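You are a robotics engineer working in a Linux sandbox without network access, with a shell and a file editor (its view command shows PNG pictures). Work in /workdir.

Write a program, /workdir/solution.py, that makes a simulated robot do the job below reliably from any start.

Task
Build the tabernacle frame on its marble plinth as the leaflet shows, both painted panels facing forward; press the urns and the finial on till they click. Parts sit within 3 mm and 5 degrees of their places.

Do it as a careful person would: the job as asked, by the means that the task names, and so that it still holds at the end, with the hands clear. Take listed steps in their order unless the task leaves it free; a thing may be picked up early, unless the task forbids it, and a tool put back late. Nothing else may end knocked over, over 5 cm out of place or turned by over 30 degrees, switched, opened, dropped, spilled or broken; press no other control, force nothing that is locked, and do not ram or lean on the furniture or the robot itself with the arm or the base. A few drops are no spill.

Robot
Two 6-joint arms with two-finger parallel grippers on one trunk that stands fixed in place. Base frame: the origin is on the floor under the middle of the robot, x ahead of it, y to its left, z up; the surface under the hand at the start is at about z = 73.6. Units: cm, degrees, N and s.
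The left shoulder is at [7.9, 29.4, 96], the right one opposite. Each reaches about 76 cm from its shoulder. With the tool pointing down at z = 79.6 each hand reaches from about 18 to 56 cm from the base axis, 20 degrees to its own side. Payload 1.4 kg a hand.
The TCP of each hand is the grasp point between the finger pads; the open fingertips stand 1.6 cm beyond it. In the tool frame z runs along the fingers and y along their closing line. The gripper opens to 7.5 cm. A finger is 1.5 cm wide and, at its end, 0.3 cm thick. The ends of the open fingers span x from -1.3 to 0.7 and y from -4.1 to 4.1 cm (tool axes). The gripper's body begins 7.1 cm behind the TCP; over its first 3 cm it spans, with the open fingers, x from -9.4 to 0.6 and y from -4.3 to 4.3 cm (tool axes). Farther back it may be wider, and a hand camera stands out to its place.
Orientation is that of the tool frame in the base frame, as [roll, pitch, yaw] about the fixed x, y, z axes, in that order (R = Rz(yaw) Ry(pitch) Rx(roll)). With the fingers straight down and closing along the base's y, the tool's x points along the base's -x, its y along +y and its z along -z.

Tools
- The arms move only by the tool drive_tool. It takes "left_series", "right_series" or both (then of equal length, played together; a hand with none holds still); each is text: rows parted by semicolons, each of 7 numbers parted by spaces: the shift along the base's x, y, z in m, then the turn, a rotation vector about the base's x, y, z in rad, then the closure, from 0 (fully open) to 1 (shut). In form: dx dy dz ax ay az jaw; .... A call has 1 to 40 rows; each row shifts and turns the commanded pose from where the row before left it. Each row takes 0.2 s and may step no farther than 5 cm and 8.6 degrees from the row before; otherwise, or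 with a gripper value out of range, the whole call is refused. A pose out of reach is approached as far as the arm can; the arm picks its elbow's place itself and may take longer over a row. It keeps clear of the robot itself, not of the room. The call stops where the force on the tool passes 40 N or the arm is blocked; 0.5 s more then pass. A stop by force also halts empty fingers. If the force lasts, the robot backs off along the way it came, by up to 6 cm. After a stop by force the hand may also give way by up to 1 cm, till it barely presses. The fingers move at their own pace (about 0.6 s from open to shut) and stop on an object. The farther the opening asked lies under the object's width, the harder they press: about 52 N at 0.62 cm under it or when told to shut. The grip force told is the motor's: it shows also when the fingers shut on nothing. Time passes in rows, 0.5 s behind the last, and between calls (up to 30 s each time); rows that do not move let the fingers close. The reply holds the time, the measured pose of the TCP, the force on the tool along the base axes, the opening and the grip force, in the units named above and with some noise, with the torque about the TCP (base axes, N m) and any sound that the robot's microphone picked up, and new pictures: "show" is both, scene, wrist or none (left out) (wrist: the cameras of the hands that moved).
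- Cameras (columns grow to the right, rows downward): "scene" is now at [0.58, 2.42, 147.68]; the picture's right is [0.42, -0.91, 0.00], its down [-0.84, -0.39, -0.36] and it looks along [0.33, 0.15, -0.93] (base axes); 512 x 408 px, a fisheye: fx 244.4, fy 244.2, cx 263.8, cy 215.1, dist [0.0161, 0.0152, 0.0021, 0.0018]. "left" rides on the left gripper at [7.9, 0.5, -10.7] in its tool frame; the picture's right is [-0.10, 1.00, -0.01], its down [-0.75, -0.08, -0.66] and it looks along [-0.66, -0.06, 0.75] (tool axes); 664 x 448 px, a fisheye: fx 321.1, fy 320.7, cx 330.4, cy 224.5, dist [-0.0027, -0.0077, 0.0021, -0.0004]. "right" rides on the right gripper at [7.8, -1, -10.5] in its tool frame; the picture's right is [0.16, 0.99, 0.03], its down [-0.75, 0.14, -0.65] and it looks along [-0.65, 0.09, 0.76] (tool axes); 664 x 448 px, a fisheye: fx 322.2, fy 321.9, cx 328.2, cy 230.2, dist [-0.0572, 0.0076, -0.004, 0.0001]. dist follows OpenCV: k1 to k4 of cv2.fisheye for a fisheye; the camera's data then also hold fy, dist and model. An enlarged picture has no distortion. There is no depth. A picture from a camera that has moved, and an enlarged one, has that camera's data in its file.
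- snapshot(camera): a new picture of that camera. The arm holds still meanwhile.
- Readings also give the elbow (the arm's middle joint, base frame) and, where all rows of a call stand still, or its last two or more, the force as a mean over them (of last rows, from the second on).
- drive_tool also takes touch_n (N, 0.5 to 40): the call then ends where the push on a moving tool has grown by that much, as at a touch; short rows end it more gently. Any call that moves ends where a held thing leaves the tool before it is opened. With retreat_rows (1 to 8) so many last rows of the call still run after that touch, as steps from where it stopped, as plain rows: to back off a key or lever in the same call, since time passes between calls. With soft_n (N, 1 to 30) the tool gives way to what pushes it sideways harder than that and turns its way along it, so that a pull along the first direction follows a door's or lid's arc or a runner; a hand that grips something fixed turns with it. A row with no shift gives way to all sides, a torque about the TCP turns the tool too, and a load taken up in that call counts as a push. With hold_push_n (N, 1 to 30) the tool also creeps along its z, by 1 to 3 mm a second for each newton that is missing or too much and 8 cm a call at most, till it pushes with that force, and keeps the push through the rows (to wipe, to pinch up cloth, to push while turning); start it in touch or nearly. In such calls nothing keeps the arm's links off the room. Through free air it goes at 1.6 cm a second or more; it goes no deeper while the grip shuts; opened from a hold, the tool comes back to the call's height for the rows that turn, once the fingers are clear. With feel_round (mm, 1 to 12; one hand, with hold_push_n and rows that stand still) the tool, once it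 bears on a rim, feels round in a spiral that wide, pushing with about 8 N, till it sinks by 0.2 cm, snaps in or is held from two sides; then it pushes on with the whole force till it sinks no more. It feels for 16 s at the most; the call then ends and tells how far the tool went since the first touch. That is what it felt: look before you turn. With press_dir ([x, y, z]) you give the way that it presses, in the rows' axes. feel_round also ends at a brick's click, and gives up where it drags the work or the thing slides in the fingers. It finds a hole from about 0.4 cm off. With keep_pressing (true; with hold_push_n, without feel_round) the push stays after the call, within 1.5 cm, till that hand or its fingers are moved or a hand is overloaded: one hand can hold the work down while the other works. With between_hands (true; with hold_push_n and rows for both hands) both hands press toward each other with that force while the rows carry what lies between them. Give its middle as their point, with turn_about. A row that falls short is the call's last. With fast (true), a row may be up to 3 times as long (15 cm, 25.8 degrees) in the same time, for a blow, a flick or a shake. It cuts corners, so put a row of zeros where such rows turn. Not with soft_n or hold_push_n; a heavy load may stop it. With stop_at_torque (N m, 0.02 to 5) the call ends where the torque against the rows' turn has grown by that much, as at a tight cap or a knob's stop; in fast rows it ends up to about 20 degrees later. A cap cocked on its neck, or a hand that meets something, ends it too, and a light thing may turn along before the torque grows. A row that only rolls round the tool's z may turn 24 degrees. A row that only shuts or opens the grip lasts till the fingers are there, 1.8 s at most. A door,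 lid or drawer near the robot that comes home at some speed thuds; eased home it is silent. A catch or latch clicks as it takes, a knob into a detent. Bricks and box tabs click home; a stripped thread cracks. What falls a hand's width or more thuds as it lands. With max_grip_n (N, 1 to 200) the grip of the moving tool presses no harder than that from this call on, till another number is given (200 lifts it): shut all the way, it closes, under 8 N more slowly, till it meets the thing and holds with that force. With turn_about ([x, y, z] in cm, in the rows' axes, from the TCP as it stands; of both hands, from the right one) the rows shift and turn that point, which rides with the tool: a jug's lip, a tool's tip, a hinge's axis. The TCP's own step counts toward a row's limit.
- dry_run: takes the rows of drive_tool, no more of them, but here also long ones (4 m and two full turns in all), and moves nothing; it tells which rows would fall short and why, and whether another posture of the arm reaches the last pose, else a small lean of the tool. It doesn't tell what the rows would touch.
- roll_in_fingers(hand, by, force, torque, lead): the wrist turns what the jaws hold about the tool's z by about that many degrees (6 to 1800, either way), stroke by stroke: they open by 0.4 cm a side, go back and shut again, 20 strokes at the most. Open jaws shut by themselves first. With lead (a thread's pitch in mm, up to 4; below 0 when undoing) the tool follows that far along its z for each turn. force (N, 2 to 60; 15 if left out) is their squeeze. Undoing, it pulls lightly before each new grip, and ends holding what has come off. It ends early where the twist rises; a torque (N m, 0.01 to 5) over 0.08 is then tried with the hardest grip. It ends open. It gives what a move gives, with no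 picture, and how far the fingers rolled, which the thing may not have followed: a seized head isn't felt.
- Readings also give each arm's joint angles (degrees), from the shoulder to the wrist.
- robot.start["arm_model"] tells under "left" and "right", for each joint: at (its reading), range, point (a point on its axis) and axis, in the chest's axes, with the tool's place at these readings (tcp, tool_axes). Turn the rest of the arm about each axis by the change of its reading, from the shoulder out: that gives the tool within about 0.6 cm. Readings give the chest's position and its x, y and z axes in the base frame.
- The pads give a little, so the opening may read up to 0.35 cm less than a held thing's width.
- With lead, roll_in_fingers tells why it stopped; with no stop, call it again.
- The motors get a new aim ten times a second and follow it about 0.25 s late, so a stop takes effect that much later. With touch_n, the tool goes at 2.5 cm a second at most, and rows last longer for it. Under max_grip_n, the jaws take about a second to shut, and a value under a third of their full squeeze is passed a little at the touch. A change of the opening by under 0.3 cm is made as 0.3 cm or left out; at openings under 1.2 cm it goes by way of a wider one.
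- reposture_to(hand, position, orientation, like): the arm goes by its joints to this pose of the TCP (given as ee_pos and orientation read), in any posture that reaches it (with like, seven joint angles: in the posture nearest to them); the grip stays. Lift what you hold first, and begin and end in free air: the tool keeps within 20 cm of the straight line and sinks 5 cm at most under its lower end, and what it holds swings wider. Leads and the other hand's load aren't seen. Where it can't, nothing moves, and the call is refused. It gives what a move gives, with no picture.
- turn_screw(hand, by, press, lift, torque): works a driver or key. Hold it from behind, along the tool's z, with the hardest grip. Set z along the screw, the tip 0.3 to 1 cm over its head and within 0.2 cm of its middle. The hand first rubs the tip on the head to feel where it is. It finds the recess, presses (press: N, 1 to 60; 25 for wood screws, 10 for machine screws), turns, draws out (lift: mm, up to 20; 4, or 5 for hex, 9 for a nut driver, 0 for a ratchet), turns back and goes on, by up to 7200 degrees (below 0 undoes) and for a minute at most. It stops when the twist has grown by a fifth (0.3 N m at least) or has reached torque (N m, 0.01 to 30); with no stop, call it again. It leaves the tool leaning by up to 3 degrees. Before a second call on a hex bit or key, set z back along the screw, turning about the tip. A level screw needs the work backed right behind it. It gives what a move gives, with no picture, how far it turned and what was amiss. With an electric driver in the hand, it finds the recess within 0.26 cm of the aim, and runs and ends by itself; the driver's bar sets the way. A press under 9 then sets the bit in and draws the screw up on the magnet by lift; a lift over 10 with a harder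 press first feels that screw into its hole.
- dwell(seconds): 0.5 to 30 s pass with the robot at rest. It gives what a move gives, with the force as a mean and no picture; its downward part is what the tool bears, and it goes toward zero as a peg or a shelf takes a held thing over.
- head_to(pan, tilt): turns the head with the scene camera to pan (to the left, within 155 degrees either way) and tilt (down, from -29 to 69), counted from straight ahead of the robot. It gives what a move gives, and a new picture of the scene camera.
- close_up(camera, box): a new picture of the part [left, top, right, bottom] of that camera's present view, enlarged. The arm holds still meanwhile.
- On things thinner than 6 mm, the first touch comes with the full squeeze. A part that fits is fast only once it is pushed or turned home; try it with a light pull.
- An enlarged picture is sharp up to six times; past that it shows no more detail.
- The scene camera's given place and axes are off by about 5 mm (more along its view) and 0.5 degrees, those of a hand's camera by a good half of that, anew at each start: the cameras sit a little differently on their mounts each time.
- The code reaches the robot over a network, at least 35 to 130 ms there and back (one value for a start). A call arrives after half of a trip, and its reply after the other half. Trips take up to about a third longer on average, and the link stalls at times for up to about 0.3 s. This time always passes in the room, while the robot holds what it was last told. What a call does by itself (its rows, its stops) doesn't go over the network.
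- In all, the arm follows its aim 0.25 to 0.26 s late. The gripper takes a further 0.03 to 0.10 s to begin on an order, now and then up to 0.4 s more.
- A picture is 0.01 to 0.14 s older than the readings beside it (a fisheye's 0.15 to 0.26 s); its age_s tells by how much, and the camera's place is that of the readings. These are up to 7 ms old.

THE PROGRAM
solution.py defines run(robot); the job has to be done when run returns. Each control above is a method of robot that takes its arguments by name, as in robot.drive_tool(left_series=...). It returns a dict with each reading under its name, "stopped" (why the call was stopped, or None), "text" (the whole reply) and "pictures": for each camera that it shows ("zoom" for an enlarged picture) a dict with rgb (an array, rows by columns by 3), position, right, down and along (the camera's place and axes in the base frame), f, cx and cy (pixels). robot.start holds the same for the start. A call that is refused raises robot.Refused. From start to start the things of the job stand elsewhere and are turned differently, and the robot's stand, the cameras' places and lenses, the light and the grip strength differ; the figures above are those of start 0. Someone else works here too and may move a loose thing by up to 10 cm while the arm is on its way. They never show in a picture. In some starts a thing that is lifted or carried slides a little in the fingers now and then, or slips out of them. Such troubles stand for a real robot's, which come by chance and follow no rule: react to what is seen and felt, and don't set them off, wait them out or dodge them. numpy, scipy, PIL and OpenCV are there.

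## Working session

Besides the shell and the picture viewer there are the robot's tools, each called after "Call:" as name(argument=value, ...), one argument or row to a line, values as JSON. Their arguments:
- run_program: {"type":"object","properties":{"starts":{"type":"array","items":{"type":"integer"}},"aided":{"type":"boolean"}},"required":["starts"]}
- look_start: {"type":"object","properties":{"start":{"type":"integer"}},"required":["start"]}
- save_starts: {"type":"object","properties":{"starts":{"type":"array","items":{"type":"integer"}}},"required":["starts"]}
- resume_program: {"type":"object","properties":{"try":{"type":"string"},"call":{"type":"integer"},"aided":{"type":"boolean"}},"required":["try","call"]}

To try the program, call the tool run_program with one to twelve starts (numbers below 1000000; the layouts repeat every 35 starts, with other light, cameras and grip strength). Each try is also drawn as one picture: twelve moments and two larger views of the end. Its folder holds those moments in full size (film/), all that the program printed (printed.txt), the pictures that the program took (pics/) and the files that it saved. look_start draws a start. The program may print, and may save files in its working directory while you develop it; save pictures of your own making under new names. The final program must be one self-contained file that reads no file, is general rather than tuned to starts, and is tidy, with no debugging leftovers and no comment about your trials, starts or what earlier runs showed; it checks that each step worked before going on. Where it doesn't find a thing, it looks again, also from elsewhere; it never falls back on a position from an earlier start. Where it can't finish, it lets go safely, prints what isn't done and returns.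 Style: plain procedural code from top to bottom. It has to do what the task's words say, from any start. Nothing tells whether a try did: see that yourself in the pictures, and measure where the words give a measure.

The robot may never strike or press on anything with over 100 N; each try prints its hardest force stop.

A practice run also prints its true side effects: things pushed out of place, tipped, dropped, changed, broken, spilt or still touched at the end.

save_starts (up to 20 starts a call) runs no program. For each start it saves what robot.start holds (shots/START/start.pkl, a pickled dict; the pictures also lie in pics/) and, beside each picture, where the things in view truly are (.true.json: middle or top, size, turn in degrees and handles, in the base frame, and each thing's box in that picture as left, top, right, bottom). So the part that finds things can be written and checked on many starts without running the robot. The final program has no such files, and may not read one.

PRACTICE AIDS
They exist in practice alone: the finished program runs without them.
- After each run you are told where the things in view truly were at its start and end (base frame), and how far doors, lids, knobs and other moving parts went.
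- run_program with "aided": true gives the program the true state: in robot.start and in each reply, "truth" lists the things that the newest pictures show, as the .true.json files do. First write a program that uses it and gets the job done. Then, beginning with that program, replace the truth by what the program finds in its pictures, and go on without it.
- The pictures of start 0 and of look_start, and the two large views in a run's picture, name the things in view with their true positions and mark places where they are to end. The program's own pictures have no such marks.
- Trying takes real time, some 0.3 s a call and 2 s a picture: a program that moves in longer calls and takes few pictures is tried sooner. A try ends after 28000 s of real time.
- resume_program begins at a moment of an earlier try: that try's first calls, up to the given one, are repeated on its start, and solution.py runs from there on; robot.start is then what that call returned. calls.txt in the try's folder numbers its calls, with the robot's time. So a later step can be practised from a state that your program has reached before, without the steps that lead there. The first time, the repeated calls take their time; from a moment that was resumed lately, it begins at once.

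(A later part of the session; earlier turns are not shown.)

```bash
cd /workdir && cat src/65_move.py src/70_look.py
```

```text
# ---------------------------------------------------------------- moving

PARKED = np.array([16.0, -35, 75, 50, 90, 0])
CM_PER_DEGREE = np.array([0.8, 0.8, 0.7, 0.4, 0.3, 0.2])


class Setback(Exception):
    """A step did not work; the message says why."""


def other_arm(world, arm):
    return without(world['arms'], arm)[0]


def present_balls(arm):
    return arm_balls(arm, arm['joints'], arm['width'])


def robot_balls(world):
    return np.vstack([present_balls(arm) for arm in world['arms']])


def obstacles(world, *ignored):
    return without(blockers(world) + world['room'] + world['ghosts'], *ignored)


def arm_gaps(arm, balls, things, most):
    """The distance of each ball beyond the shoulder from the things; the camera's also from its own arm."""
    found = gaps(balls[:, 3:], things, most)
    to_camera = length(balls[:, :15, :3] - balls[:, -1:, :3]) - balls[:, :15, 3] - balls[:, -1:, 3]
    found[:, -1] = np.minimum(found[:, -1], to_camera.min(1))
    return found


def clearance(world, arm, joints, most):
    held = arm['held']
    balls = arm_balls(arm, joints, max(arm['width'], arm['opening']))
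    if held:
        points = np.vstack([held['shape']['edges'][::5, :3], held['shape']['skin'][::13, :3]])
        load = placed_balls(true_links(arm, joints)[-1] @ held['in_hand'], table(points, 0.1))
        balls = np.concatenate([balls[:, :-1], load, balls[:, -1:]], 1)
    return np.minimum(arm_gaps(arm, balls, obstacles(world, held), most).min(1),
                      ball_gaps(balls, present_balls(other_arm(world, arm)), most + 2).min(1) - 2)


def waypoints(world, arm, ends, count, scatter):
    """Joint angles that a path might pass: straight back and up from its ends, and at random around it."""
    tools, chance = true_links(arm, ends)[-1], world['chance']
    retreats = np.vstack([at for far in (3, 7, 13) for at in (tools @ shift(-far * Z), shift(far * Z) @ tools)])
    scattered = ends[0] + np.clip(chance.uniform(-0.3, 1.3, (count, 1)), 0, 1) * (ends[1] - ends[0])
    scattered += chance.normal(size=(count, 6)) * chance.uniform(0.1, 1, (count, 1)) * scatter / np.sqrt(CM_PER_DEGREE)
    joints = np.clip(np.vstack([joints_for(arm, retreats)[0], scattered]),
                     np.maximum(arm['limits'][:, 0] + 4, [-90, -90, arm['crook'] + 12, -90, 25, -180]),
                     np.minimum(arm['limits'][:, 1] - 4, [120, 120, 170, 90, 155, 180]))
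    return joints[wrist_reach(arm, joints) > 7]


def shortest_path(world, arm, nodes, free):
    """A way from the first node to the second that is free throughout and keeps the hand low."""
    heights = link_poses(arm, nodes)[-1][:, 2, 3] - world['mat']['pose'][2, 3]
    apart = cdist(nodes * CM_PER_DEGREE, nodes * CM_PER_DEGREE)
    costs, checked = (apart + 5) * (1 + np.add.outer(heights, heights) / 100), set()
    for _ in range(len(nodes)):
        total, before = dijkstra(costs, indices=0, return_predecessors=True)
        if np.isinf(total[1]):
            break
        route = [1]
        while route[0]:
            route.insert(0, before[route[0]])
        for a, b in (pair for pair in zip(route, route[1:]) if pair not in checked):
            if not free(np.linspace(nodes[a], nodes[b], int(apart[a, b] / 1.2) + 3)).all():
                costs[a, b] = costs[b, a] = 0
                break
            checked.add((a, b))
        else:
            return list(nodes[route])
    return None


def plan_path(world, arm, goal, wanted):
    """Joint angles that lead to the goal, with the wanted margin to everything or as much of it as can be had."""
    ends = np.array([arm['joints'], goal])
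    at_ends = clearance(world, arm, ends, wanted + 1) - 0.15
    for count, scatter, margin in ((150, 10, wanted), (300, 18, 0.6 * wanted), (500, 25, 0.4)):

        def free(joints):
            needed = (at_ends + margin / 15 * cdist(joints * CM_PER_DEGREE, ends * CM_PER_DEGREE)).min(1)
            return clearance(world, arm, joints, margin + 0.1) >= np.minimum(needed, margin)

        nodes = waypoints(world, arm, ends, count, scatter)
        path = shortest_path(world, arm, np.vstack([ends, nodes[free(nodes)]]), free)
        if path:
            return path
    raise Setback('no clear way for the %s arm' % arm['name'])


def wrist_reach(arm, joints):
    links = link_poses(arm, joints)
    return dot(links[4][..., :3, 3] - arm['foot'], links[0][..., :3, 0])


def between(start, end, shares):
    offset, twist = (end - start)[:3, 3], turn_between(start, end)
    return [shift(share * offset) @ turn(share * twist, start[:3, 3]) @ start for share in shares]


def rows_for(start, end, jaw):
    offset, twist = (end - start)[:3, 3], turn_between(start, end)
    count = int(max(length(offset) / 4.9, length(twist) / 8.5)) + 1
    return [' '.join('%.6f' % v for v in [*offset / 100 / count, *np.radians(twist) / count, jaw])] * count


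def drive(world, arm, readings, touching=False, **options):
    """Command the arm so that, unhindered, it would give these readings.

    The arm's aim is the reading that its command stands for; after a move in free air that is the actual one.
    """
    robot, jaw = world['robot'], 1 - arm['opening'] / FULL_OPENING
    rows = [row for a, b in zip([arm['aim'], *readings], readings) for row in rows_for(a, b, jaw)]
    for first in range(0, len(rows), 40):
        try:
            reply = robot.drive_tool(**{arm['name'] + '_series': '; '.join(rows[first:first + 40])}, **options)
        except robot.Refused as why:
            raise Setback('a move of the %s arm was refused: %s' % (arm['name'], why))
        for each in world['arms']:
            read_arm(each, reply)
        arm['aim'] = readings[-1] if touching and not reply['stopped'] else arm['read']
        if arm['held'] and re.search('heard:.*(snap|click)', reply['text']):
            arm['held']['clicked'] = True
        if reply['stopped']:
            raise Setback('the %s arm was %s' % (arm['name'], reply['stopped']))


def eased(readings_at, stride):
    """Readings along a way given as a function of 0 to 1, with a gentle start and end."""
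    rough = readings_at(np.linspace(0, 1, 9))
    rows = 8 * max(max(length(b[:3, 3] - a[:3, 3]) / stride, length(turn_between(a, b)) / 7) for a, b in zip(rough, rough[1:]))
    share = np.linspace(0, 1, int(1.5 * rows) + 3)[1:]
    return list(readings_at(share * share * (3 - 2 * share)))


def follow(world, arm, path):
    readings = [reading for a, b in zip(path, path[1:]) for reading in
                eased(lambda share: link_poses(arm, a + share[:, None] * (b - a))[-1], 3 if arm['held'] else 4.4)]
    drive(world, arm, readings + readings[-1:])


def travel(world, arm, goal, margin=1.5):
    arm['trim'] = np.eye(4)
    if np.abs(goal - arm['joints']).max() > 1.5:
        follow(world, arm, plan_path(world, arm, goal, margin))


def travel_to(world, arm, tool, margin=1.5):
    arm['trim'] = np.eye(4)
    travel(world, arm, joints_for(arm, tool)[0], margin)


def park(world, arm):
    if np.abs(PARKED - arm['joints']).max() > 6:
        travel(world, arm, PARKED, 2.5)


def readings_for(arm, tools):
    joints, room = joints_for(arm, np.array([tool_pose(arm), *tools]))
    if room[1:].min() < min(room[0], 0) - 2:
        raise Setback('the %s arm cannot reach that far' % arm['name'])
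    return link_poses(arm, joints[1:] + arm['joints'] - joints[0])[-1]


def glide(world, arm, tool, stride=1.5, touching=False):
    """Move the tool on a straight line."""
    start, end = arm['aim'], readings_for(arm, [tool])[0]
    drive(world, arm, eased(lambda shares: between(start, end, shares), stride) + [end, end], touching)


def home_in(world, arm, tool, within):
    """Go to a nearby pose, and make up for what the joints' friction leaves."""
    misses = [(tool - tool_pose(arm))[:3, 3]]
    while length(misses[-1]) > within and len(misses) < 4:
        glide(world, arm, tool)
        misses.append((tool - tool_pose(arm))[:3, 3])
        if len(misses) > 2 and length(misses[-1]) > max(0.8, 0.6 * length(misses[-2])):
            arm['aim'] = shift(sum(misses[1:])) @ arm['aim']
            glide(world, arm, tool_pose(arm))
            raise Setback('the %s hand is held up' % arm['name'])


def swirl(world, arm, tool, rise, touching=False):
    """Close in on a pose in a narrowing spiral, which leaves the joints in the middle of their play."""
    offsets = np.linspace(1, 0, 13)[:, None] * (0.5 * np.resize(compass(4), (13, 3)) + rise * Z)
    drive(world, arm, readings_for(arm, [shift(offset) @ tool for offset in [rise * Z, *offsets, 0 * Z]]), touching)


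def set_opening(world, arm, opening, **options):
    arm['opening'] = float(np.clip(opening, 0, FULL_OPENING))
    drive(world, arm, [arm['aim']] * 3, **options)

# ---------------------------------------------------------------- looking

DOWN = turn(180 * Y)
ATTITUDES = np.array([turn(-tilt * Y) @ turn(swing * X) @ DOWN @ turn(roll * Z) for tilt in range(-15, 91, 15)
                      for swing in range(-50, 51, 25) for roll in range(-100, 101, 25)])


def enlarged(world, name, view, points, least=20):
    """A picture of the square that holds these points in a camera's view."""
    pixels = project(view, points)
    half = min(max(np.ptp(pixels, axis=0).max() / 2, least), view['size'].min() / 2 - 1)
    centre = np.clip((pixels.min(0) + pixels.max(0)) / 2, half, view['size'] - half)
    box = [int(v) for v in (*(centre - half), *(centre + half))]
    return world['robot'].close_up(camera=name, box=box)['pictures']['zoom']


def survey(world, level):
    """The whole work top, in enlarged pictures of the scene camera."""
    spots = [(30, y) for y in (58, 29, 4, -20, -45)] + [(66, y) for y in (56, 23, -8, -40)]
    tiles = [enlarged(world, 'scene', world['overview'], [(*spot, level)], 55) for spot in spots]
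    return make_view(mosaic(tiles), world['scene'], robot_balls(world))


def landmarks(world, *ignored):
    return without(world['parts'] + [world['mat'], world['racks']], *ignored, *(arm['held'] for arm in world['arms']))


def without_fingers(balls):
    return balls[balls[:, 3] > FINGER[:, 3].max()]


def glance(world, part, things):
    """An enlarged view of a part from the scene camera, in a list that is empty if the part is hidden."""
    camera, balls, middle = dict(world['scene']), without_fingers(robot_balls(world)), middle_of(part)
    if seen_contour(dict(world['overview'], balls=balls), part, things)[2].sum() < 20:
        return []
    around = middle + (part['shape']['radius'] + 3) * compass(4) @ camera['pose'][:3, :3].T
    view = make_view(mosaic([enlarged(world, 'scene', world['overview'], around, 35)], 1200), camera, balls)
    fit([view], landmarks(world, part), things, [freedom([camera], middle, 0.1, 0.1)], (0.15, 0.1, 0.07, 0.04))
    return [view]


def locate_hand(world, arm, picture, ignored=()):
    """Find where a hand's camera truly was, from the known things in its picture, and learn from that."""
    arm['trim'] = np.eye(4)
    joints = solve_joints(arm, camera_pose(picture) @ inverse(arm['mount']))[0]
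    expected = true_links(arm, joints)[-1] @ true_mount(arm)
    camera = {'grey': arm['grey']}
    view, own_balls = make_view(picture, camera), arm_balls(arm, joints, arm['width'])
    targets, things = landmarks(world, *ignored), blockers(world)

    def put_camera(at):
        camera['pose'] = at
        view['balls'] = np.vstack([placed_balls(at @ inverse(expected), own_balls),
                                   present_balls(other_arm(world, arm))])

    least_doubt, tried = max(1.2 * 0.6 ** len(arm['sightings']), 0.2), [(0.55, expected, None)]
    for doubt, swings in ((least_doubt, (9, 3) if least_doubt > 0.2 else ()), (0.6, ()), (0.8, (5, 2))):
        put_camera(expected)
        for degrees in swings:
            swing_into_line(view, targets, things, degrees * doubt)
            put_camera(camera['pose'])
        free = freedom([camera], eye_of(view), 1.5 * doubt, 3 * doubt)
        spreads = np.geomspace(1.5 * doubt, 0.05, 10 if doubt > 0.2 else 6)
        certainty = inverse(fit([view], targets, things, [free], spreads)) - 0.999 * np.eye(6)
        noise = free['basis'] @ inverse(certainty) @ free['basis'].T * 4 + np.diag(np.repeat([0.04, 0.0015], 3) ** 2)
        matched, shown = agreement([view], targets, things)
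        tried.append((matched * (shown > 100) - 0.03 * (doubt != least_doubt), camera['pose'], noise))
        if best(tried)[0] > 0.72:
            break
    view['matched'], at, noise = best(tried)
    put_camera(at)
    if noise is not None:
        arm['sightings'].append({'pose': at, 'joints': joints, 'weight': inverse(np.linalg.cholesky(noise))})
        calibrate(arm)
    return view


def look(world, arm, ignored=()):
    """A view from a hand; afterwards the hand's pose agrees with it."""
    picture = world['robot'].snapshot(camera=arm['name'])['pictures'][arm['name']]
    view = locate_hand(world, arm, picture, ignored)
    arm['read'] = camera_pose(picture) @ inverse(arm['mount'])
    arm['joints'] = solve_joints(arm, arm['read'])[0]
    trim_to(arm, view['camera'])
    return view


def trim_to(arm, camera):
    arm['trim'] = camera['pose'] @ inverse(tool_pose(arm) @ true_mount(arm)) @ arm['trim']
    carry_along(arm)


def viewpoint(world, arm, points, distances, cost, margin=2.0, ignored=()):
    """The cheapest joint angles from which the hand's camera shows the points, with that cost."""
    centre, mount = points.mean(0), true_mount(arm)
    tools = shift(centre) @ turn(heading(centre - arm['foot']) * Z) @ ATTITUDES
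    tools = np.vstack([tools @ shift(-moved(mount, far * unit(Z - 0.3 * Y))) for far in distances])
    joints, room = joints_for(arm, tools)
    usable = (room > 8) & (wrist_reach(arm, joints) > 10)
    joints, eyes = joints[usable], (tools[usable] @ mount)[:, :3, 3]
    costs, found = cost(joints, eyes), [(np.inf, None)]
    for k in np.argsort(costs):
        if costs[k] > found[-1][0]:
            break
        balls = np.vstack([arm_balls(arm, joints[k], arm['width']), present_balls(other_arm(world, arm))])
        total = costs[k] + 10 * hidden(eyes[k], points, without(blockers(world), *ignored), balls).mean()
        if total < found[-1][0] and clearance(world, arm, joints[[k]], margin + 1) > margin:
            found.append((total, joints[k]))
    return found[-1]


def learn_arm(world, arm):
    """Look at the parts from several unlike postures, to learn how the arm differs from its readings."""
    for _ in range(12):
        if len(arm['sightings']) >= 7:
            return
        middles = np.array([middle_of(part) for part in world['parts']])
        known = np.array([s['joints'] for s in arm['sightings']] + [arm['joints']])
        step = 45 + 20 * len(arm['sightings'])

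        def novelty(joints, eyes):
            return np.abs(cdist(joints * [2, 1, 1, 1, 1, 0.6], known * [2, 1, 1, 1, 1, 0.6]).min(1) - step) / 10

        spots = moved(world['mat']['pose'], [(x, -10, 3) for x in (-28, -10, 10, 28)])
        spots = [spot for spot in spots if (length(middles - spot) < 22).sum() > 2]
        cost, joints = min((viewpoint(world, arm, spot[None], (26, 33, 40), novelty, 3.5) for spot in spots),
                           key=lambda entry: entry[0])
        if joints is None:
            break
        travel(world, arm, joints, 3.5)
        look(world, arm)
    raise Setback('the %s hand cannot find its bearings' % arm['name'])


def learn_scale(world):
    """The pictures leave the size of the world open; the arms' known lengths settle it."""
    eye = world['scene']['pose'][:3, 3]

    def misses(values):
        grown = [[dict(s, pose=shift(values[0] * (s['pose'][:3, 3] - eye)) @ s['pose']) for s in arm['sightings']]
                 for arm in world['arms']]
        return np.concatenate([values[:1] / 0.02, *map(misfits, world['arms'], values[1:].reshape(2, -1), grown)])

    for arm in world['arms']:
        arm['trim'] = np.eye(4)
    guess = np.concatenate([[0], *(arm['errors'] for arm in world['arms'])])
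    rescale(world, 1 + least_squares(misses, guess, x_scale='jac', ftol=1e-4).x[0])
    for arm in world['arms']:
        calibrate(arm)
```

```bash
cd /workdir && cat src/80_plan.py src/82_stock.py
```

```text
# ---------------------------------------------------------------- choosing grips

# The leaflet's steps after the plinth: kind, place along the plinth, height of its foot,
# and how far it slides down onto its seat.
STEPS = [[('apron', 0, 1.4, 0.6)], [('pedestal', end * SPAN, 2, 1.2) for end in ENDS], [('sill', 0, 5, 2)],
         [('base', end * SPAN, 6.2, 0.8) for end in ENDS], [('column', end * SPAN, 7.8, 0.9) for end in ENDS],
         [('landscape', 0, 5.4, 0.8)], [('capital', end * SPAN, 17, 2.5) for end in ENDS], [('frieze', 0, 18.6, 0.9)],
         [('cornice', 0, 20.8, 1.9)], [('pediment', 0, 21.8, 0.8)],
         [('finial', 0, 25.4, 0.9)], [('urn', end * URN_SPAN, 21.8, 0.9) for end in ENDS]]

# A capital is let go this far up its peg, as the landscape leaves the fingers no room lower down.
SLIDE = {'capital': 1.1}

ONE_WAY, TWO_WAYS, FOUR_WAYS, ALL_ROUND = ([yaw * Z for yaw in range(0, 360, step)] for step in (360, 180, 90, 30))

# Where the fingers can pinch each kind: x, z, the height of the face below, the width,
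# the turns of the closing line from y, and how much less that pinch is liked.
PINCHES = {
    'plinth': [(SPAN, 2.6, 2, 1.25, FOUR_WAYS, 0)],
    'apron': [(x, 2.5, 0, 0.8, TWO_WAYS, abs(x) / 3) for x in (0, -3.8, 3.8)],
    'landscape': [(x, z, 0, 1, TWO_WAYS, abs(x) / 3) for x in (0, -3.8, 3.8) for z in (11.7, 8)],
    'sill': [(x, 0.6, 0, 5.2, TWO_WAYS if x else ONE_WAY, x / 2) for x in (0, 4, 8)],
    'cornice': [(x, 0.55, 0, 5.6, TWO_WAYS if x else ONE_WAY, x / 2) for x in (0, 4, 8)]
    + [(TENON_SPAN, 1.45, 1, 0.8, FOUR_WAYS, 10)],
    'frieze': [(x, 1.2, 0, 3.8, TWO_WAYS if x else ONE_WAY, x / 2) for x in (0, 3.5, 7)]
    + [(URN_SPAN, 3.1, 2.2, 0.8, ALL_ROUND, 20)],
    'pediment': [(0, 1.9, 0, 2.4, ONE_WAY, 0), (3, 1.3, 0, 2.4, TWO_WAYS, 1), (0, 4.05, 3.6, 0.8, ALL_ROUND[:6], 12)],
    'column': [(0, z, 0, 2.12 - 0.03 * z, ONE_WAY, abs(z - 6) / 4) for z in (8, 6, 3.5)],
    'pedestal': [(0, 1.9, 0, 3.8, ONE_WAY, 0), (0, 3.9, 3, 0.8, ALL_ROUND[:3], 5)],
    'capital': [(0, 1.2, 0, 3, ONE_WAY, 0)],
    'base': [(0, 0.6, 0, 3.04, ONE_WAY, 0), (0, 2.05, 1.6, 0.8, ONE_WAY, 8)],
    'urn': [(0, 2.2, 0, 2.38, ONE_WAY, 0), (0, 1.75, -9, 3.5, [90 * X, -90 * X], 8)],
    'finial': [(0, 1.4, 0, 2, ONE_WAY, 0), (0, 1.48, -9, 2.97, [90 * X, -90 * X], 8)],
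}
PANELS, PRESSED = ('apron', 'landscape'), ('urn', 'finial')

# Some parts can be taken askew by once or twice these turns; they right themselves between the pads.
SLANTS = {'apron': 12 * X, 'landscape': 12 * X, 'capital': 11 * Z, 'pedestal': 11 * Z, 'base': 8 * X}
BACK_OFF, LIFT = 4.5, 3.5
HARDEST_PUSH = 30


def opening_for(width):
    return np.clip(1.15 * width + 1.1, 2.8, FULL_OPENING)


def grips(kind, form, scale):
    """Tool poses in a part's frame, with their widths and costs."""
    found, part = [], {'shape': form, 'pose': np.eye(4)}
    for x, z, ledge, width, spins, cost in PINCHES[kind]:
        shallow = z - ledge < 1
        slopes = [0] if ledge < 0 else range(-50, 51, 10) if ledge else range(-180, 180, 10)
        for spin, slope, short in itertools.product(spins, slopes, [1.25] if shallow else [0, 0.7, 1.25]):
            tool = shift([x * scale, 0, z * scale]) @ turn(spin) @ turn(slope * Y) @ DOWN @ shift(-short * Z)
            finger = placed_balls(tool, FINGER)
            too_low = max(ledge * scale + 0.15 - (finger[:, 2] - finger[:, 3]).min(), 0) if abs(slope) <= 50 else 0
            if too_low < 0.45 and gaps(placed_balls(tool, PALM), [part], 1).min() > 0.3:
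                found.append((shift(too_low * Z) @ tool, width * scale, cost + (short + too_low - 0.6 * shallow) ** 2))
    return [np.array(column) for column in zip(*found)]


def symmetries(kind):
    return hinge(0 * Z, 2, np.arange(0, 360, 360 / (FOLDS[kind] or 24)))


def approaches(tools):
    """The poses that a tool passes just before and after it grips or lets go."""
    return np.stack([tools, shift(LIFT / 2 * Z) @ tools, shift(LIFT * Z) @ tools,
                     tools @ shift(-BACK_OFF / 2 * Z), tools @ shift(-BACK_OFF * Z)], -3)


def tool_costs(arm, tools, opening, things, floor):
    """How awkward these tool poses are for an arm to grip or let go in; infinite where it cannot."""
    costs = np.full(len(tools), np.inf)
    hand = hand_balls(arm, opening)
    above_floor = (tools[:, 2, :3] @ hand[:, :3].T + tools[:, 2, 3:] - 1.2 * hand[:, 3]).min(1) > floor
    usable = np.flatnonzero(above_floor & (tools[:, 2, 2] < 0.2) & (np.abs(tools[:, 2, 1]) < 0.6))
    usable = usable[joints_for(arm, tools[usable])[1] > 2]
    joints, room = joints_for(arm, approaches(tools[usable]))
    room = np.minimum(room, 2 * wrist_reach(arm, joints) - 13).min(1)
    usable, joints, room = usable[room > 2], joints[room > 2], room[room > 2]
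    if len(usable):
        balls = arm_balls(arm, joints.reshape(-1, 6), opening)
        apart, margins = arm_gaps(arm, balls, things, 1.8), np.clip(0.25 * balls[:, 3:, 3], 0.1, 0.6)
        least, spare = (gap.reshape(len(usable), -1).min(1) for gap in (apart - margins / 2, apart - margins))
        sight, bend = tools[usable, :3, :3] @ -arm['mount'][:3, 3], joints[..., 2].min(1) - arm['crook']
        tight = np.where(least > 0, 2.5 * np.maximum(1.2 - spare, 0) ** 2 + 40 * np.maximum(-spare, 0), np.inf)
        strained = np.maximum(15 - room, 0) / 5 + (np.maximum(30 - bend, 0) / 8) ** 2 + (joints[:, 0, 4] / 50 - 1.8) ** 2
        tilted = angle(sight, -Z) / 90 + (angle(tools[usable, :3, 2], -Z) / 55) ** 2 + 6 * np.abs(tools[usable, 2, 1])
        costs[usable] = tight + strained + tilted
    return costs


def grip_table(world, part, at, choices, slants=(0,)):
    """For each arm and each of the grips, its cost on a part in this pose, and the tool pose that has it."""
    upright, widths, _ = choices
    variants = []
    for slant in slants:
        askew = turn(slant * SLANTS.get(part['kind'], Z)) @ upright
        askew[:, :3, 3] = upright[:, :3, 3]
        variants += [(at @ turned_round @ askew, 5 * abs(slant)) for turned_round in symmetries(part['kind'])]
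    tools, extra = map(np.array, zip(*variants))
    mat = world['mat']
    floor = min(mat['pose'][2, 3], moved(at, part['shape']['corners'])[:, 2].min())
    things = obstacles(world, part, world['table'], mat if floor > mat['pose'][2, 3] - 0.1 else None)
    costs = np.zeros((2, *tools.shape[:2])) + extra[:, None]
    for (side, arm), width in itertools.product(enumerate(world['arms']), set(widths.round(1))):
        some = widths.round(1) == width
        found = tool_costs(arm, tools[:, some].reshape(-1, 4, 4), opening_for(width), things, floor)
        costs[side][:, some] += found.reshape(len(tools), -1)
    return costs.min(1), tools[costs.argmin(1), np.arange(len(widths))]


def free_places(world, part, count, rests, shunned=()):
    """Poses in which a part can lie on the mat with room around it; those between the arms come first."""
    form, mat = part['shape'], world['mat']
    spots = moved(mat['pose'], world['scale'] * np.mgrid[-46:47:2, -22:8:2, 0:1].reshape(3, -1).T)
    half = np.where(form['size'] == form['size'].max(), form['size'] / 2 - 1, 0)
    for rest in rests:
        folds = FOLDS[part['kind']] if abs(turn(rest)[2, 2]) > 0.99 else 1
        for yaw in np.arange(0, 360 / folds, 30) if folds else [0]:
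            axes = (turn(yaw * Z) @ turn(rest))[:3, :3]
            balls = table((spots[:, None] + np.linspace(-half, half, 7) @ axes.T * [1, 1, 0]).reshape(-1, 3) + Z, 2)
            room = np.minimum(gaps(balls, without(blockers(world), part, mat), 6), -beyond_mat(world, balls[:, :3]).max(1))
            room = np.minimum(room, gaps(balls, shunned, 20) - 10).reshape(len(spots), -1).min(1)
            worth = np.where(room > 2, room - 0.4 * cdist(spots, [arm['foot'] for arm in world['arms']]).max(1), -np.inf)
            for _ in range(count):
                if np.isfinite(worth.max()):
                    spot = spots[worth.argmax()]
                    worth[length(spots - spot) < 13] = -np.inf
                    yield settled(world, form, axes, spot)


def pick_table(world, part):
    slants = range(-2, 3) if part['kind'] in SLANTS else (0,)
    return grip_table(world, part, part['pose'], world['grips'][part['kind']], slants)


def grudges(world, tools):
    """Added costs for tool poses like those that went wrong."""
    costs = np.zeros(tools.shape[:-2])
    for failed in world['failures']:
        apart = (tools - failed)[..., :3, :] / [0.5, 0.5, 0.5, 3]
        costs += 8 * np.exp(-(apart ** 2).sum((-2, -1)))
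    return costs


def plan_move(world, part, goals):
    """The cheapest way to bring a part to one of the goals, by way of the mat if need be: its first carry."""
    choices = world['grips'][part['kind']]
    places = [part['pose'], *goals]
    tables = [pick_table(world, part)] + [grip_table(world, part, at, choices) for at in goals]
    if not goals or np.isinf(tables[0][0]).all() or all(np.isinf(costs).all() for costs, _ in tables[1:]):
        return None
    for count, rests, enough in ((0, [], 18), (2, [0 * X], 30), (5, RESTS[part['kind']], np.inf)):
        for at in free_places(world, part, count, rests):
            places.append(at)
            tables.append(grip_table(world, part, at, choices))
        costs = np.array([costs + grudges(world, tools) + choices[2] / 2 + 3 for costs, tools in tables])
        carries = np.array([(row + costs).min((1, 2)) for row in costs])
        total, after, _ = dijkstra(np.where(np.isfinite(carries), carries, 0), indices=range(1, len(goals) + 1),
                                   return_predecessors=True, min_only=True)
        if total[0] < enough:
            both = costs[0] + costs[after[0]]
            side, grip = np.unravel_index(both.argmin(), both.shape)
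            return {'part': part, 'cost': total[0], 'arm': world['arms'][side], 'width': choices[1][grip],
                    'tool': tables[0][1][side, grip], 'grip': choices[0][grip], 'final': after[0] <= len(goals),
                    'place': tables[after[0]][1][side, grip] @ inverse(choices[0][grip])}
    return None


def loose_parts(world, kind=None):
    return [part for part in world['parts'] if 'seat' not in part and kind in (None, part['kind'])]


def plan_aside(world, part, shunned):
    """A carry that takes a part well away from some things."""
    move = plan_move(world, part, list(free_places(world, part, 4, RESTS[part['kind']][:1], shunned)))
    return move and dict(move, final=False)


def plan_clearing(world, part, goals, depth=2):
    """A carry that takes away a neighbour that keeps the hands from a part or from its goal."""
    ends = [dict(part, pose=at) for at in (part['pose'], *goals)]
    near = [other for other in without(loose_parts(world), part)
            if gaps(table(middle_of(other), other['shape']['radius']), ends, 13) < 12]
    for group in itertools.chain(*(itertools.combinations(near, count) for count in (1, 2, 3))):
        cleared = dict(world, parts=without(world['parts'], *group))
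        tables = [pick_table(cleared, part)] + [grip_table(cleared, part, at, world['grips'][part['kind']]) for at in goals]
        if all(np.isfinite(costs).any() for costs, _ in tables):
            for other in group:
                move = plan_aside(world, other, ends) or (depth > 1 and plan_clearing(world, other, [], depth - 1))
                if move:
                    return move
    return None


def plan_rescue(world):
    """A carry that takes a part from where the rising frame would keep the hands from it."""
    plinth, seats = the_plinth(world), open_seats(world)
    for part in loose_parts(world):
        if not part.get('free') and length(middle_of(part) - middle_of(plinth)) < 28:
            earlier = seats[:max(k for k, seat in enumerate(seats) if seat[0] == part['kind'])]
            frame = [{'shape': world['shapes'][seat[0]], 'pose': seat_pose(world, seat)} for seat in earlier]
            now, then = (pick_table(dict(world, parts=frame_parts(world) + more), part)[0].min() for more in ([], frame))
            part['free'] = not then > now + 6
            move = not part['free'] and plan_aside(world, part, [plinth])
            if move:
                return move
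    return None


def plan_step(world, seat):
    """The next carry toward filling a seat."""
    parts, goal = loose_parts(world, seat[0]), shift(SLIDE.get(seat[0], 0) * Z) @ seat_pose(world, seat)
    for plan in (plan_move, plan_clearing):
        moves = list(filter(None, (plan(world, part, [goal]) for part in parts)))
        if moves:
            return min(moves, key=lambda move: move['cost'])
    raise Setback('no hand can bring the %s to its seat' % seat[0])


def plan_press(world, part):
    """The arm and the tool pose in which the joints bend least under a push on a seated part."""
    tools, widths, costs = world['grips'][part['kind']]
    tools = np.vstack(part['pose'] @ symmetries(part['kind'])[:, None] @ tools[(widths == widths[0]) & (costs < 1)])
    options = []
    for arm in world['arms']:
        joints = joints_for(arm, tools)[0]
        lead = HARDEST_PUSH * overdrive(arm, joints, part['pose'][:3, 3])
        beyond = np.maximum(joints + lead - arm['limits'][:, 1] + 2, 0).max(1)
        costs = tool_costs(arm, tools, opening_for(widths[0]), obstacles(world, part), 0)
        costs += np.abs(lead[:, 3:]).max(1) / 2 + beyond + grudges(world, tools)
        options.append((-costs.min(), arm, tools[costs.argmin()], widths[0]))
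    if np.isinf(best(options)[0]):
        raise Setback('no hand can press the %s' % part['kind'])
    return best(options)[1:]

# ---------------------------------------------------------------- keeping track of the parts

CLOSE_FIT = (0.3, 0.2, 0.15, 0.1, 0.06, 0.04)


def frame_parts(world):
    return [part for part in world['parts'] if 'seat' in part]


def the_plinth(world):
    """The plinth, with its front taken to be the long side that is nearer to the robot."""
    for plinth in loose_parts(world, 'plinth'):
        plinth['seat'] = ('plinth', 0, 0, 0)
        if plinth['pose'][:3, 1] @ world['rearward'] < 0:
            plinth['pose'] = plinth['pose'] @ turn(180 * Z)
        world['rearward'] = plinth['pose'][:3, 1]
    return next(part for part in world['parts'] if part['kind'] == 'plinth')


def seat_pose(world, seat):
    return the_plinth(world)['pose'] @ shift(world['scale'] * (seat[1] * X + seat[2] * Z))


def see_frame(world, view, spreads=CLOSE_FIT[2:]):
    """Refit what is built so far as one; tells whether the view bears it out."""
    frame = frame_parts(world)
    free = freedom(frame, middle_of(the_plinth(world)), [spreads[0], spreads[0], 0.001], [0.01, 0.01, 4 * spreads[0]])
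    fit([view], frame, blockers(world), [free], spreads)
    matched, shown = agreement([view], frame, blockers(world))
    return matched > 0.5 or shown < 100


def still_there(world, view, part):
    """Refit a loose part; tells whether the view bears it out."""
    before = part['pose']
    fit([view], [part], blockers(world), [resting_freedom(world, part)], CLOSE_FIT)
    matched, shown = agreement([view], [part], blockers(world))
    if likeness(world, [view], part, without(blockers(world), part)) > 0.4 or (matched > 0.8 and shown > 15):
        return True
    part['pose'] = before
    return False


def forget(world, part):
    world['parts'], world['ghosts'] = without(world['parts'], part), world['ghosts'] + [part]


def forget_gone(world, view, parts):
    """Forget those of the parts that a view shows not to be there, but keep clear of their places for a while."""
    for part in sorted(parts, key=lambda part: length(middle_of(part) - eye_of(view))):
        matched, shown = agreement([view], [part], blockers(world))
        if shown > 25 and matched < 0.55 and not still_there(world, view, part):
            forget(world, part)


def follow_mat(world, view):
    """Should the mat have slid, move all that is on it along."""
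    mat, things = world['mat'], blockers(world)
    trial = dict(mat)
    fit([view], [trial], without(things, mat), [freedom([trial], mat['pose'][:3, 3], [3, 3, 0.001], [0.001, 0.001, 4])],
        np.geomspace(2.5, 0.05, 14))
    if agreement([view], [trial], without(things, mat))[0] > agreement([view], [mat], without(things, mat))[0] + 0.1:
        slide = trial['pose'] @ inverse(mat['pose'])
        for thing in world['parts'] + [mat, world['racks'], world['easel']]:
            thing['pose'] = slide @ thing['pose']


def take_stock(world):
    """With the arms out of the way, forget the parts that are not where they were, and find them anew."""
    for arm in world['arms']:
        park(world, arm)
    view = survey(world, world['mat']['pose'][2, 3])
    follow_mat(world, view)
    frame = sorted(frame_parts(world), key=lambda part: part['seat'][2])
    if frame and not see_frame(world, view, CLOSE_FIT):
        for reach, yaws in ((12, range(-90, 90, 4)), (2, range(-4, 5))):
            slide_into_line(view, frame, without(blockers(world), *frame), reach, yaws)
        see_frame(world, view, CLOSE_FIT)
    forget_gone(world, view, world['parts'])
    world['ghosts'] = []
    find_parts(world, view)
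    search(world, view)


def search(world, view):
    """Look with the hands for missing parts, first where the scene camera cannot see."""
    spots = moved(world['mat']['pose'], world['scale'] * np.mgrid[-52:53:2, -26:17:2, 1:2].reshape(3, -1).T)
    spots = spots[gaps(table(spots, 0), world['parts'] + world['fixtures'], 2) > 1]
    wanted = np.ones(len(spots))
    wanted[visible(view, spots, blockers(world))] = 0.02
    for _ in range(6):
        if not missing_kinds(world):
            break
        together = cdist(spots, spots) < 7
        group = np.flatnonzero(together[(together @ wanted).argmax()])
        group = group[wanted[group] > wanted[group].max() / 2]

        def slant(joints, eyes):
            return angle(eyes - spots[group].mean(0), Z) / 20 + world['chance'].uniform(0, 1, len(eyes))

        options = [(*viewpoint(world, arm, spots[group], (24, 32), slant, 3), arm) for arm in world['arms']]
        _, joints, arm = min(options, key=lambda option: option[0])
        wanted[group] *= 0.5
        if joints is not None:
            park(world, other_arm(world, arm))
            travel(world, arm, joints, 3)
            view = look(world, arm)
            find_parts(world, view)
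            wanted[visible(view, spots, blockers(world))] *= 0.3


def painted_side(world, view, panel):
    """Above 0 where a view bears out which side of a panel is painted, below 0 where it shows the reverse."""
    maps, votes = paint_maps(world, view), 0
    for sense in (1, -1):
        trial = dict(panel, pose=panel['pose'] @ turn(90 * (1 - sense) * Z))
        points, paints = seen_skin(view, trial, blockers(world))
        pixels, paints = project(view, points[paints != GOLD]), paints[paints != GOLD]
        votes += sense * (painted(maps, pixels, paints) - sample(maps[GOLD], pixels)).sum()
    return votes


def check_face(world, panel):
    """Look at a panel's face to be sure which side is painted."""
    spot = moved(panel['pose'], 0.85 * panel['shape']['size'][2] * Z)
    points = spot + np.outer((-3, 0, 3), panel['pose'][:3, 0])

    def slant(joints, eyes):
        return world['chance'].uniform(0, 1, len(eyes)) + 8 * (1 - np.abs(unit(eyes - spot) @ panel['pose'][:3, 1]))

    options = [(*viewpoint(world, arm, points, (22, 30), slant, 3, [panel]), arm) for arm in world['arms']]
    _, joints, arm = min(options, key=lambda option: option[0])
    if joints is not None:
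        park(world, other_arm(world, arm))
        travel(world, arm, joints, 3)
        view = look(world, arm)
        votes = painted_side(world, view, panel)
        panel['pose'] = panel['pose'] @ turn(180 * (votes < 0) * Z)
        panel['faced'] = abs(votes) > 15 and still_there(world, view, panel)
    if not panel.get('faced'):
        raise Setback('the painted side of the %s is not clear' % panel['kind'])


def get_bearings(world):
    """Raise the arms, find the mat and the parts, and learn the arms' errors."""
    robot, arms = world['robot'], world['arms']
    for arm in arms:
        follow(world, arm, [arm['joints'], PARKED])
    picture = robot.head_to(pan=5, tilt=62)['pictures']['scene']
    world['scene'] = {'pose': camera_pose(picture), 'grey': np.zeros(2, np.float32)}
    world['overview'] = make_view(picture, world['scene'])
    view = survey(world, 74.5)
    if not find_mat(world, view, 74.5):
        raise Setback('the mat is not in sight')
    find_parts(world, view)
    for arm in arms:
        locate_hand(world, arm, robot.start['pictures'][arm['name']])
        learn_arm(world, arm)
        park(world, arm)
    learn_scale(world)
    world['grips'] = {kind: grips(kind, world['shapes'][kind], world['scale']) for kind in PINCHES}
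    search(world, view)
```

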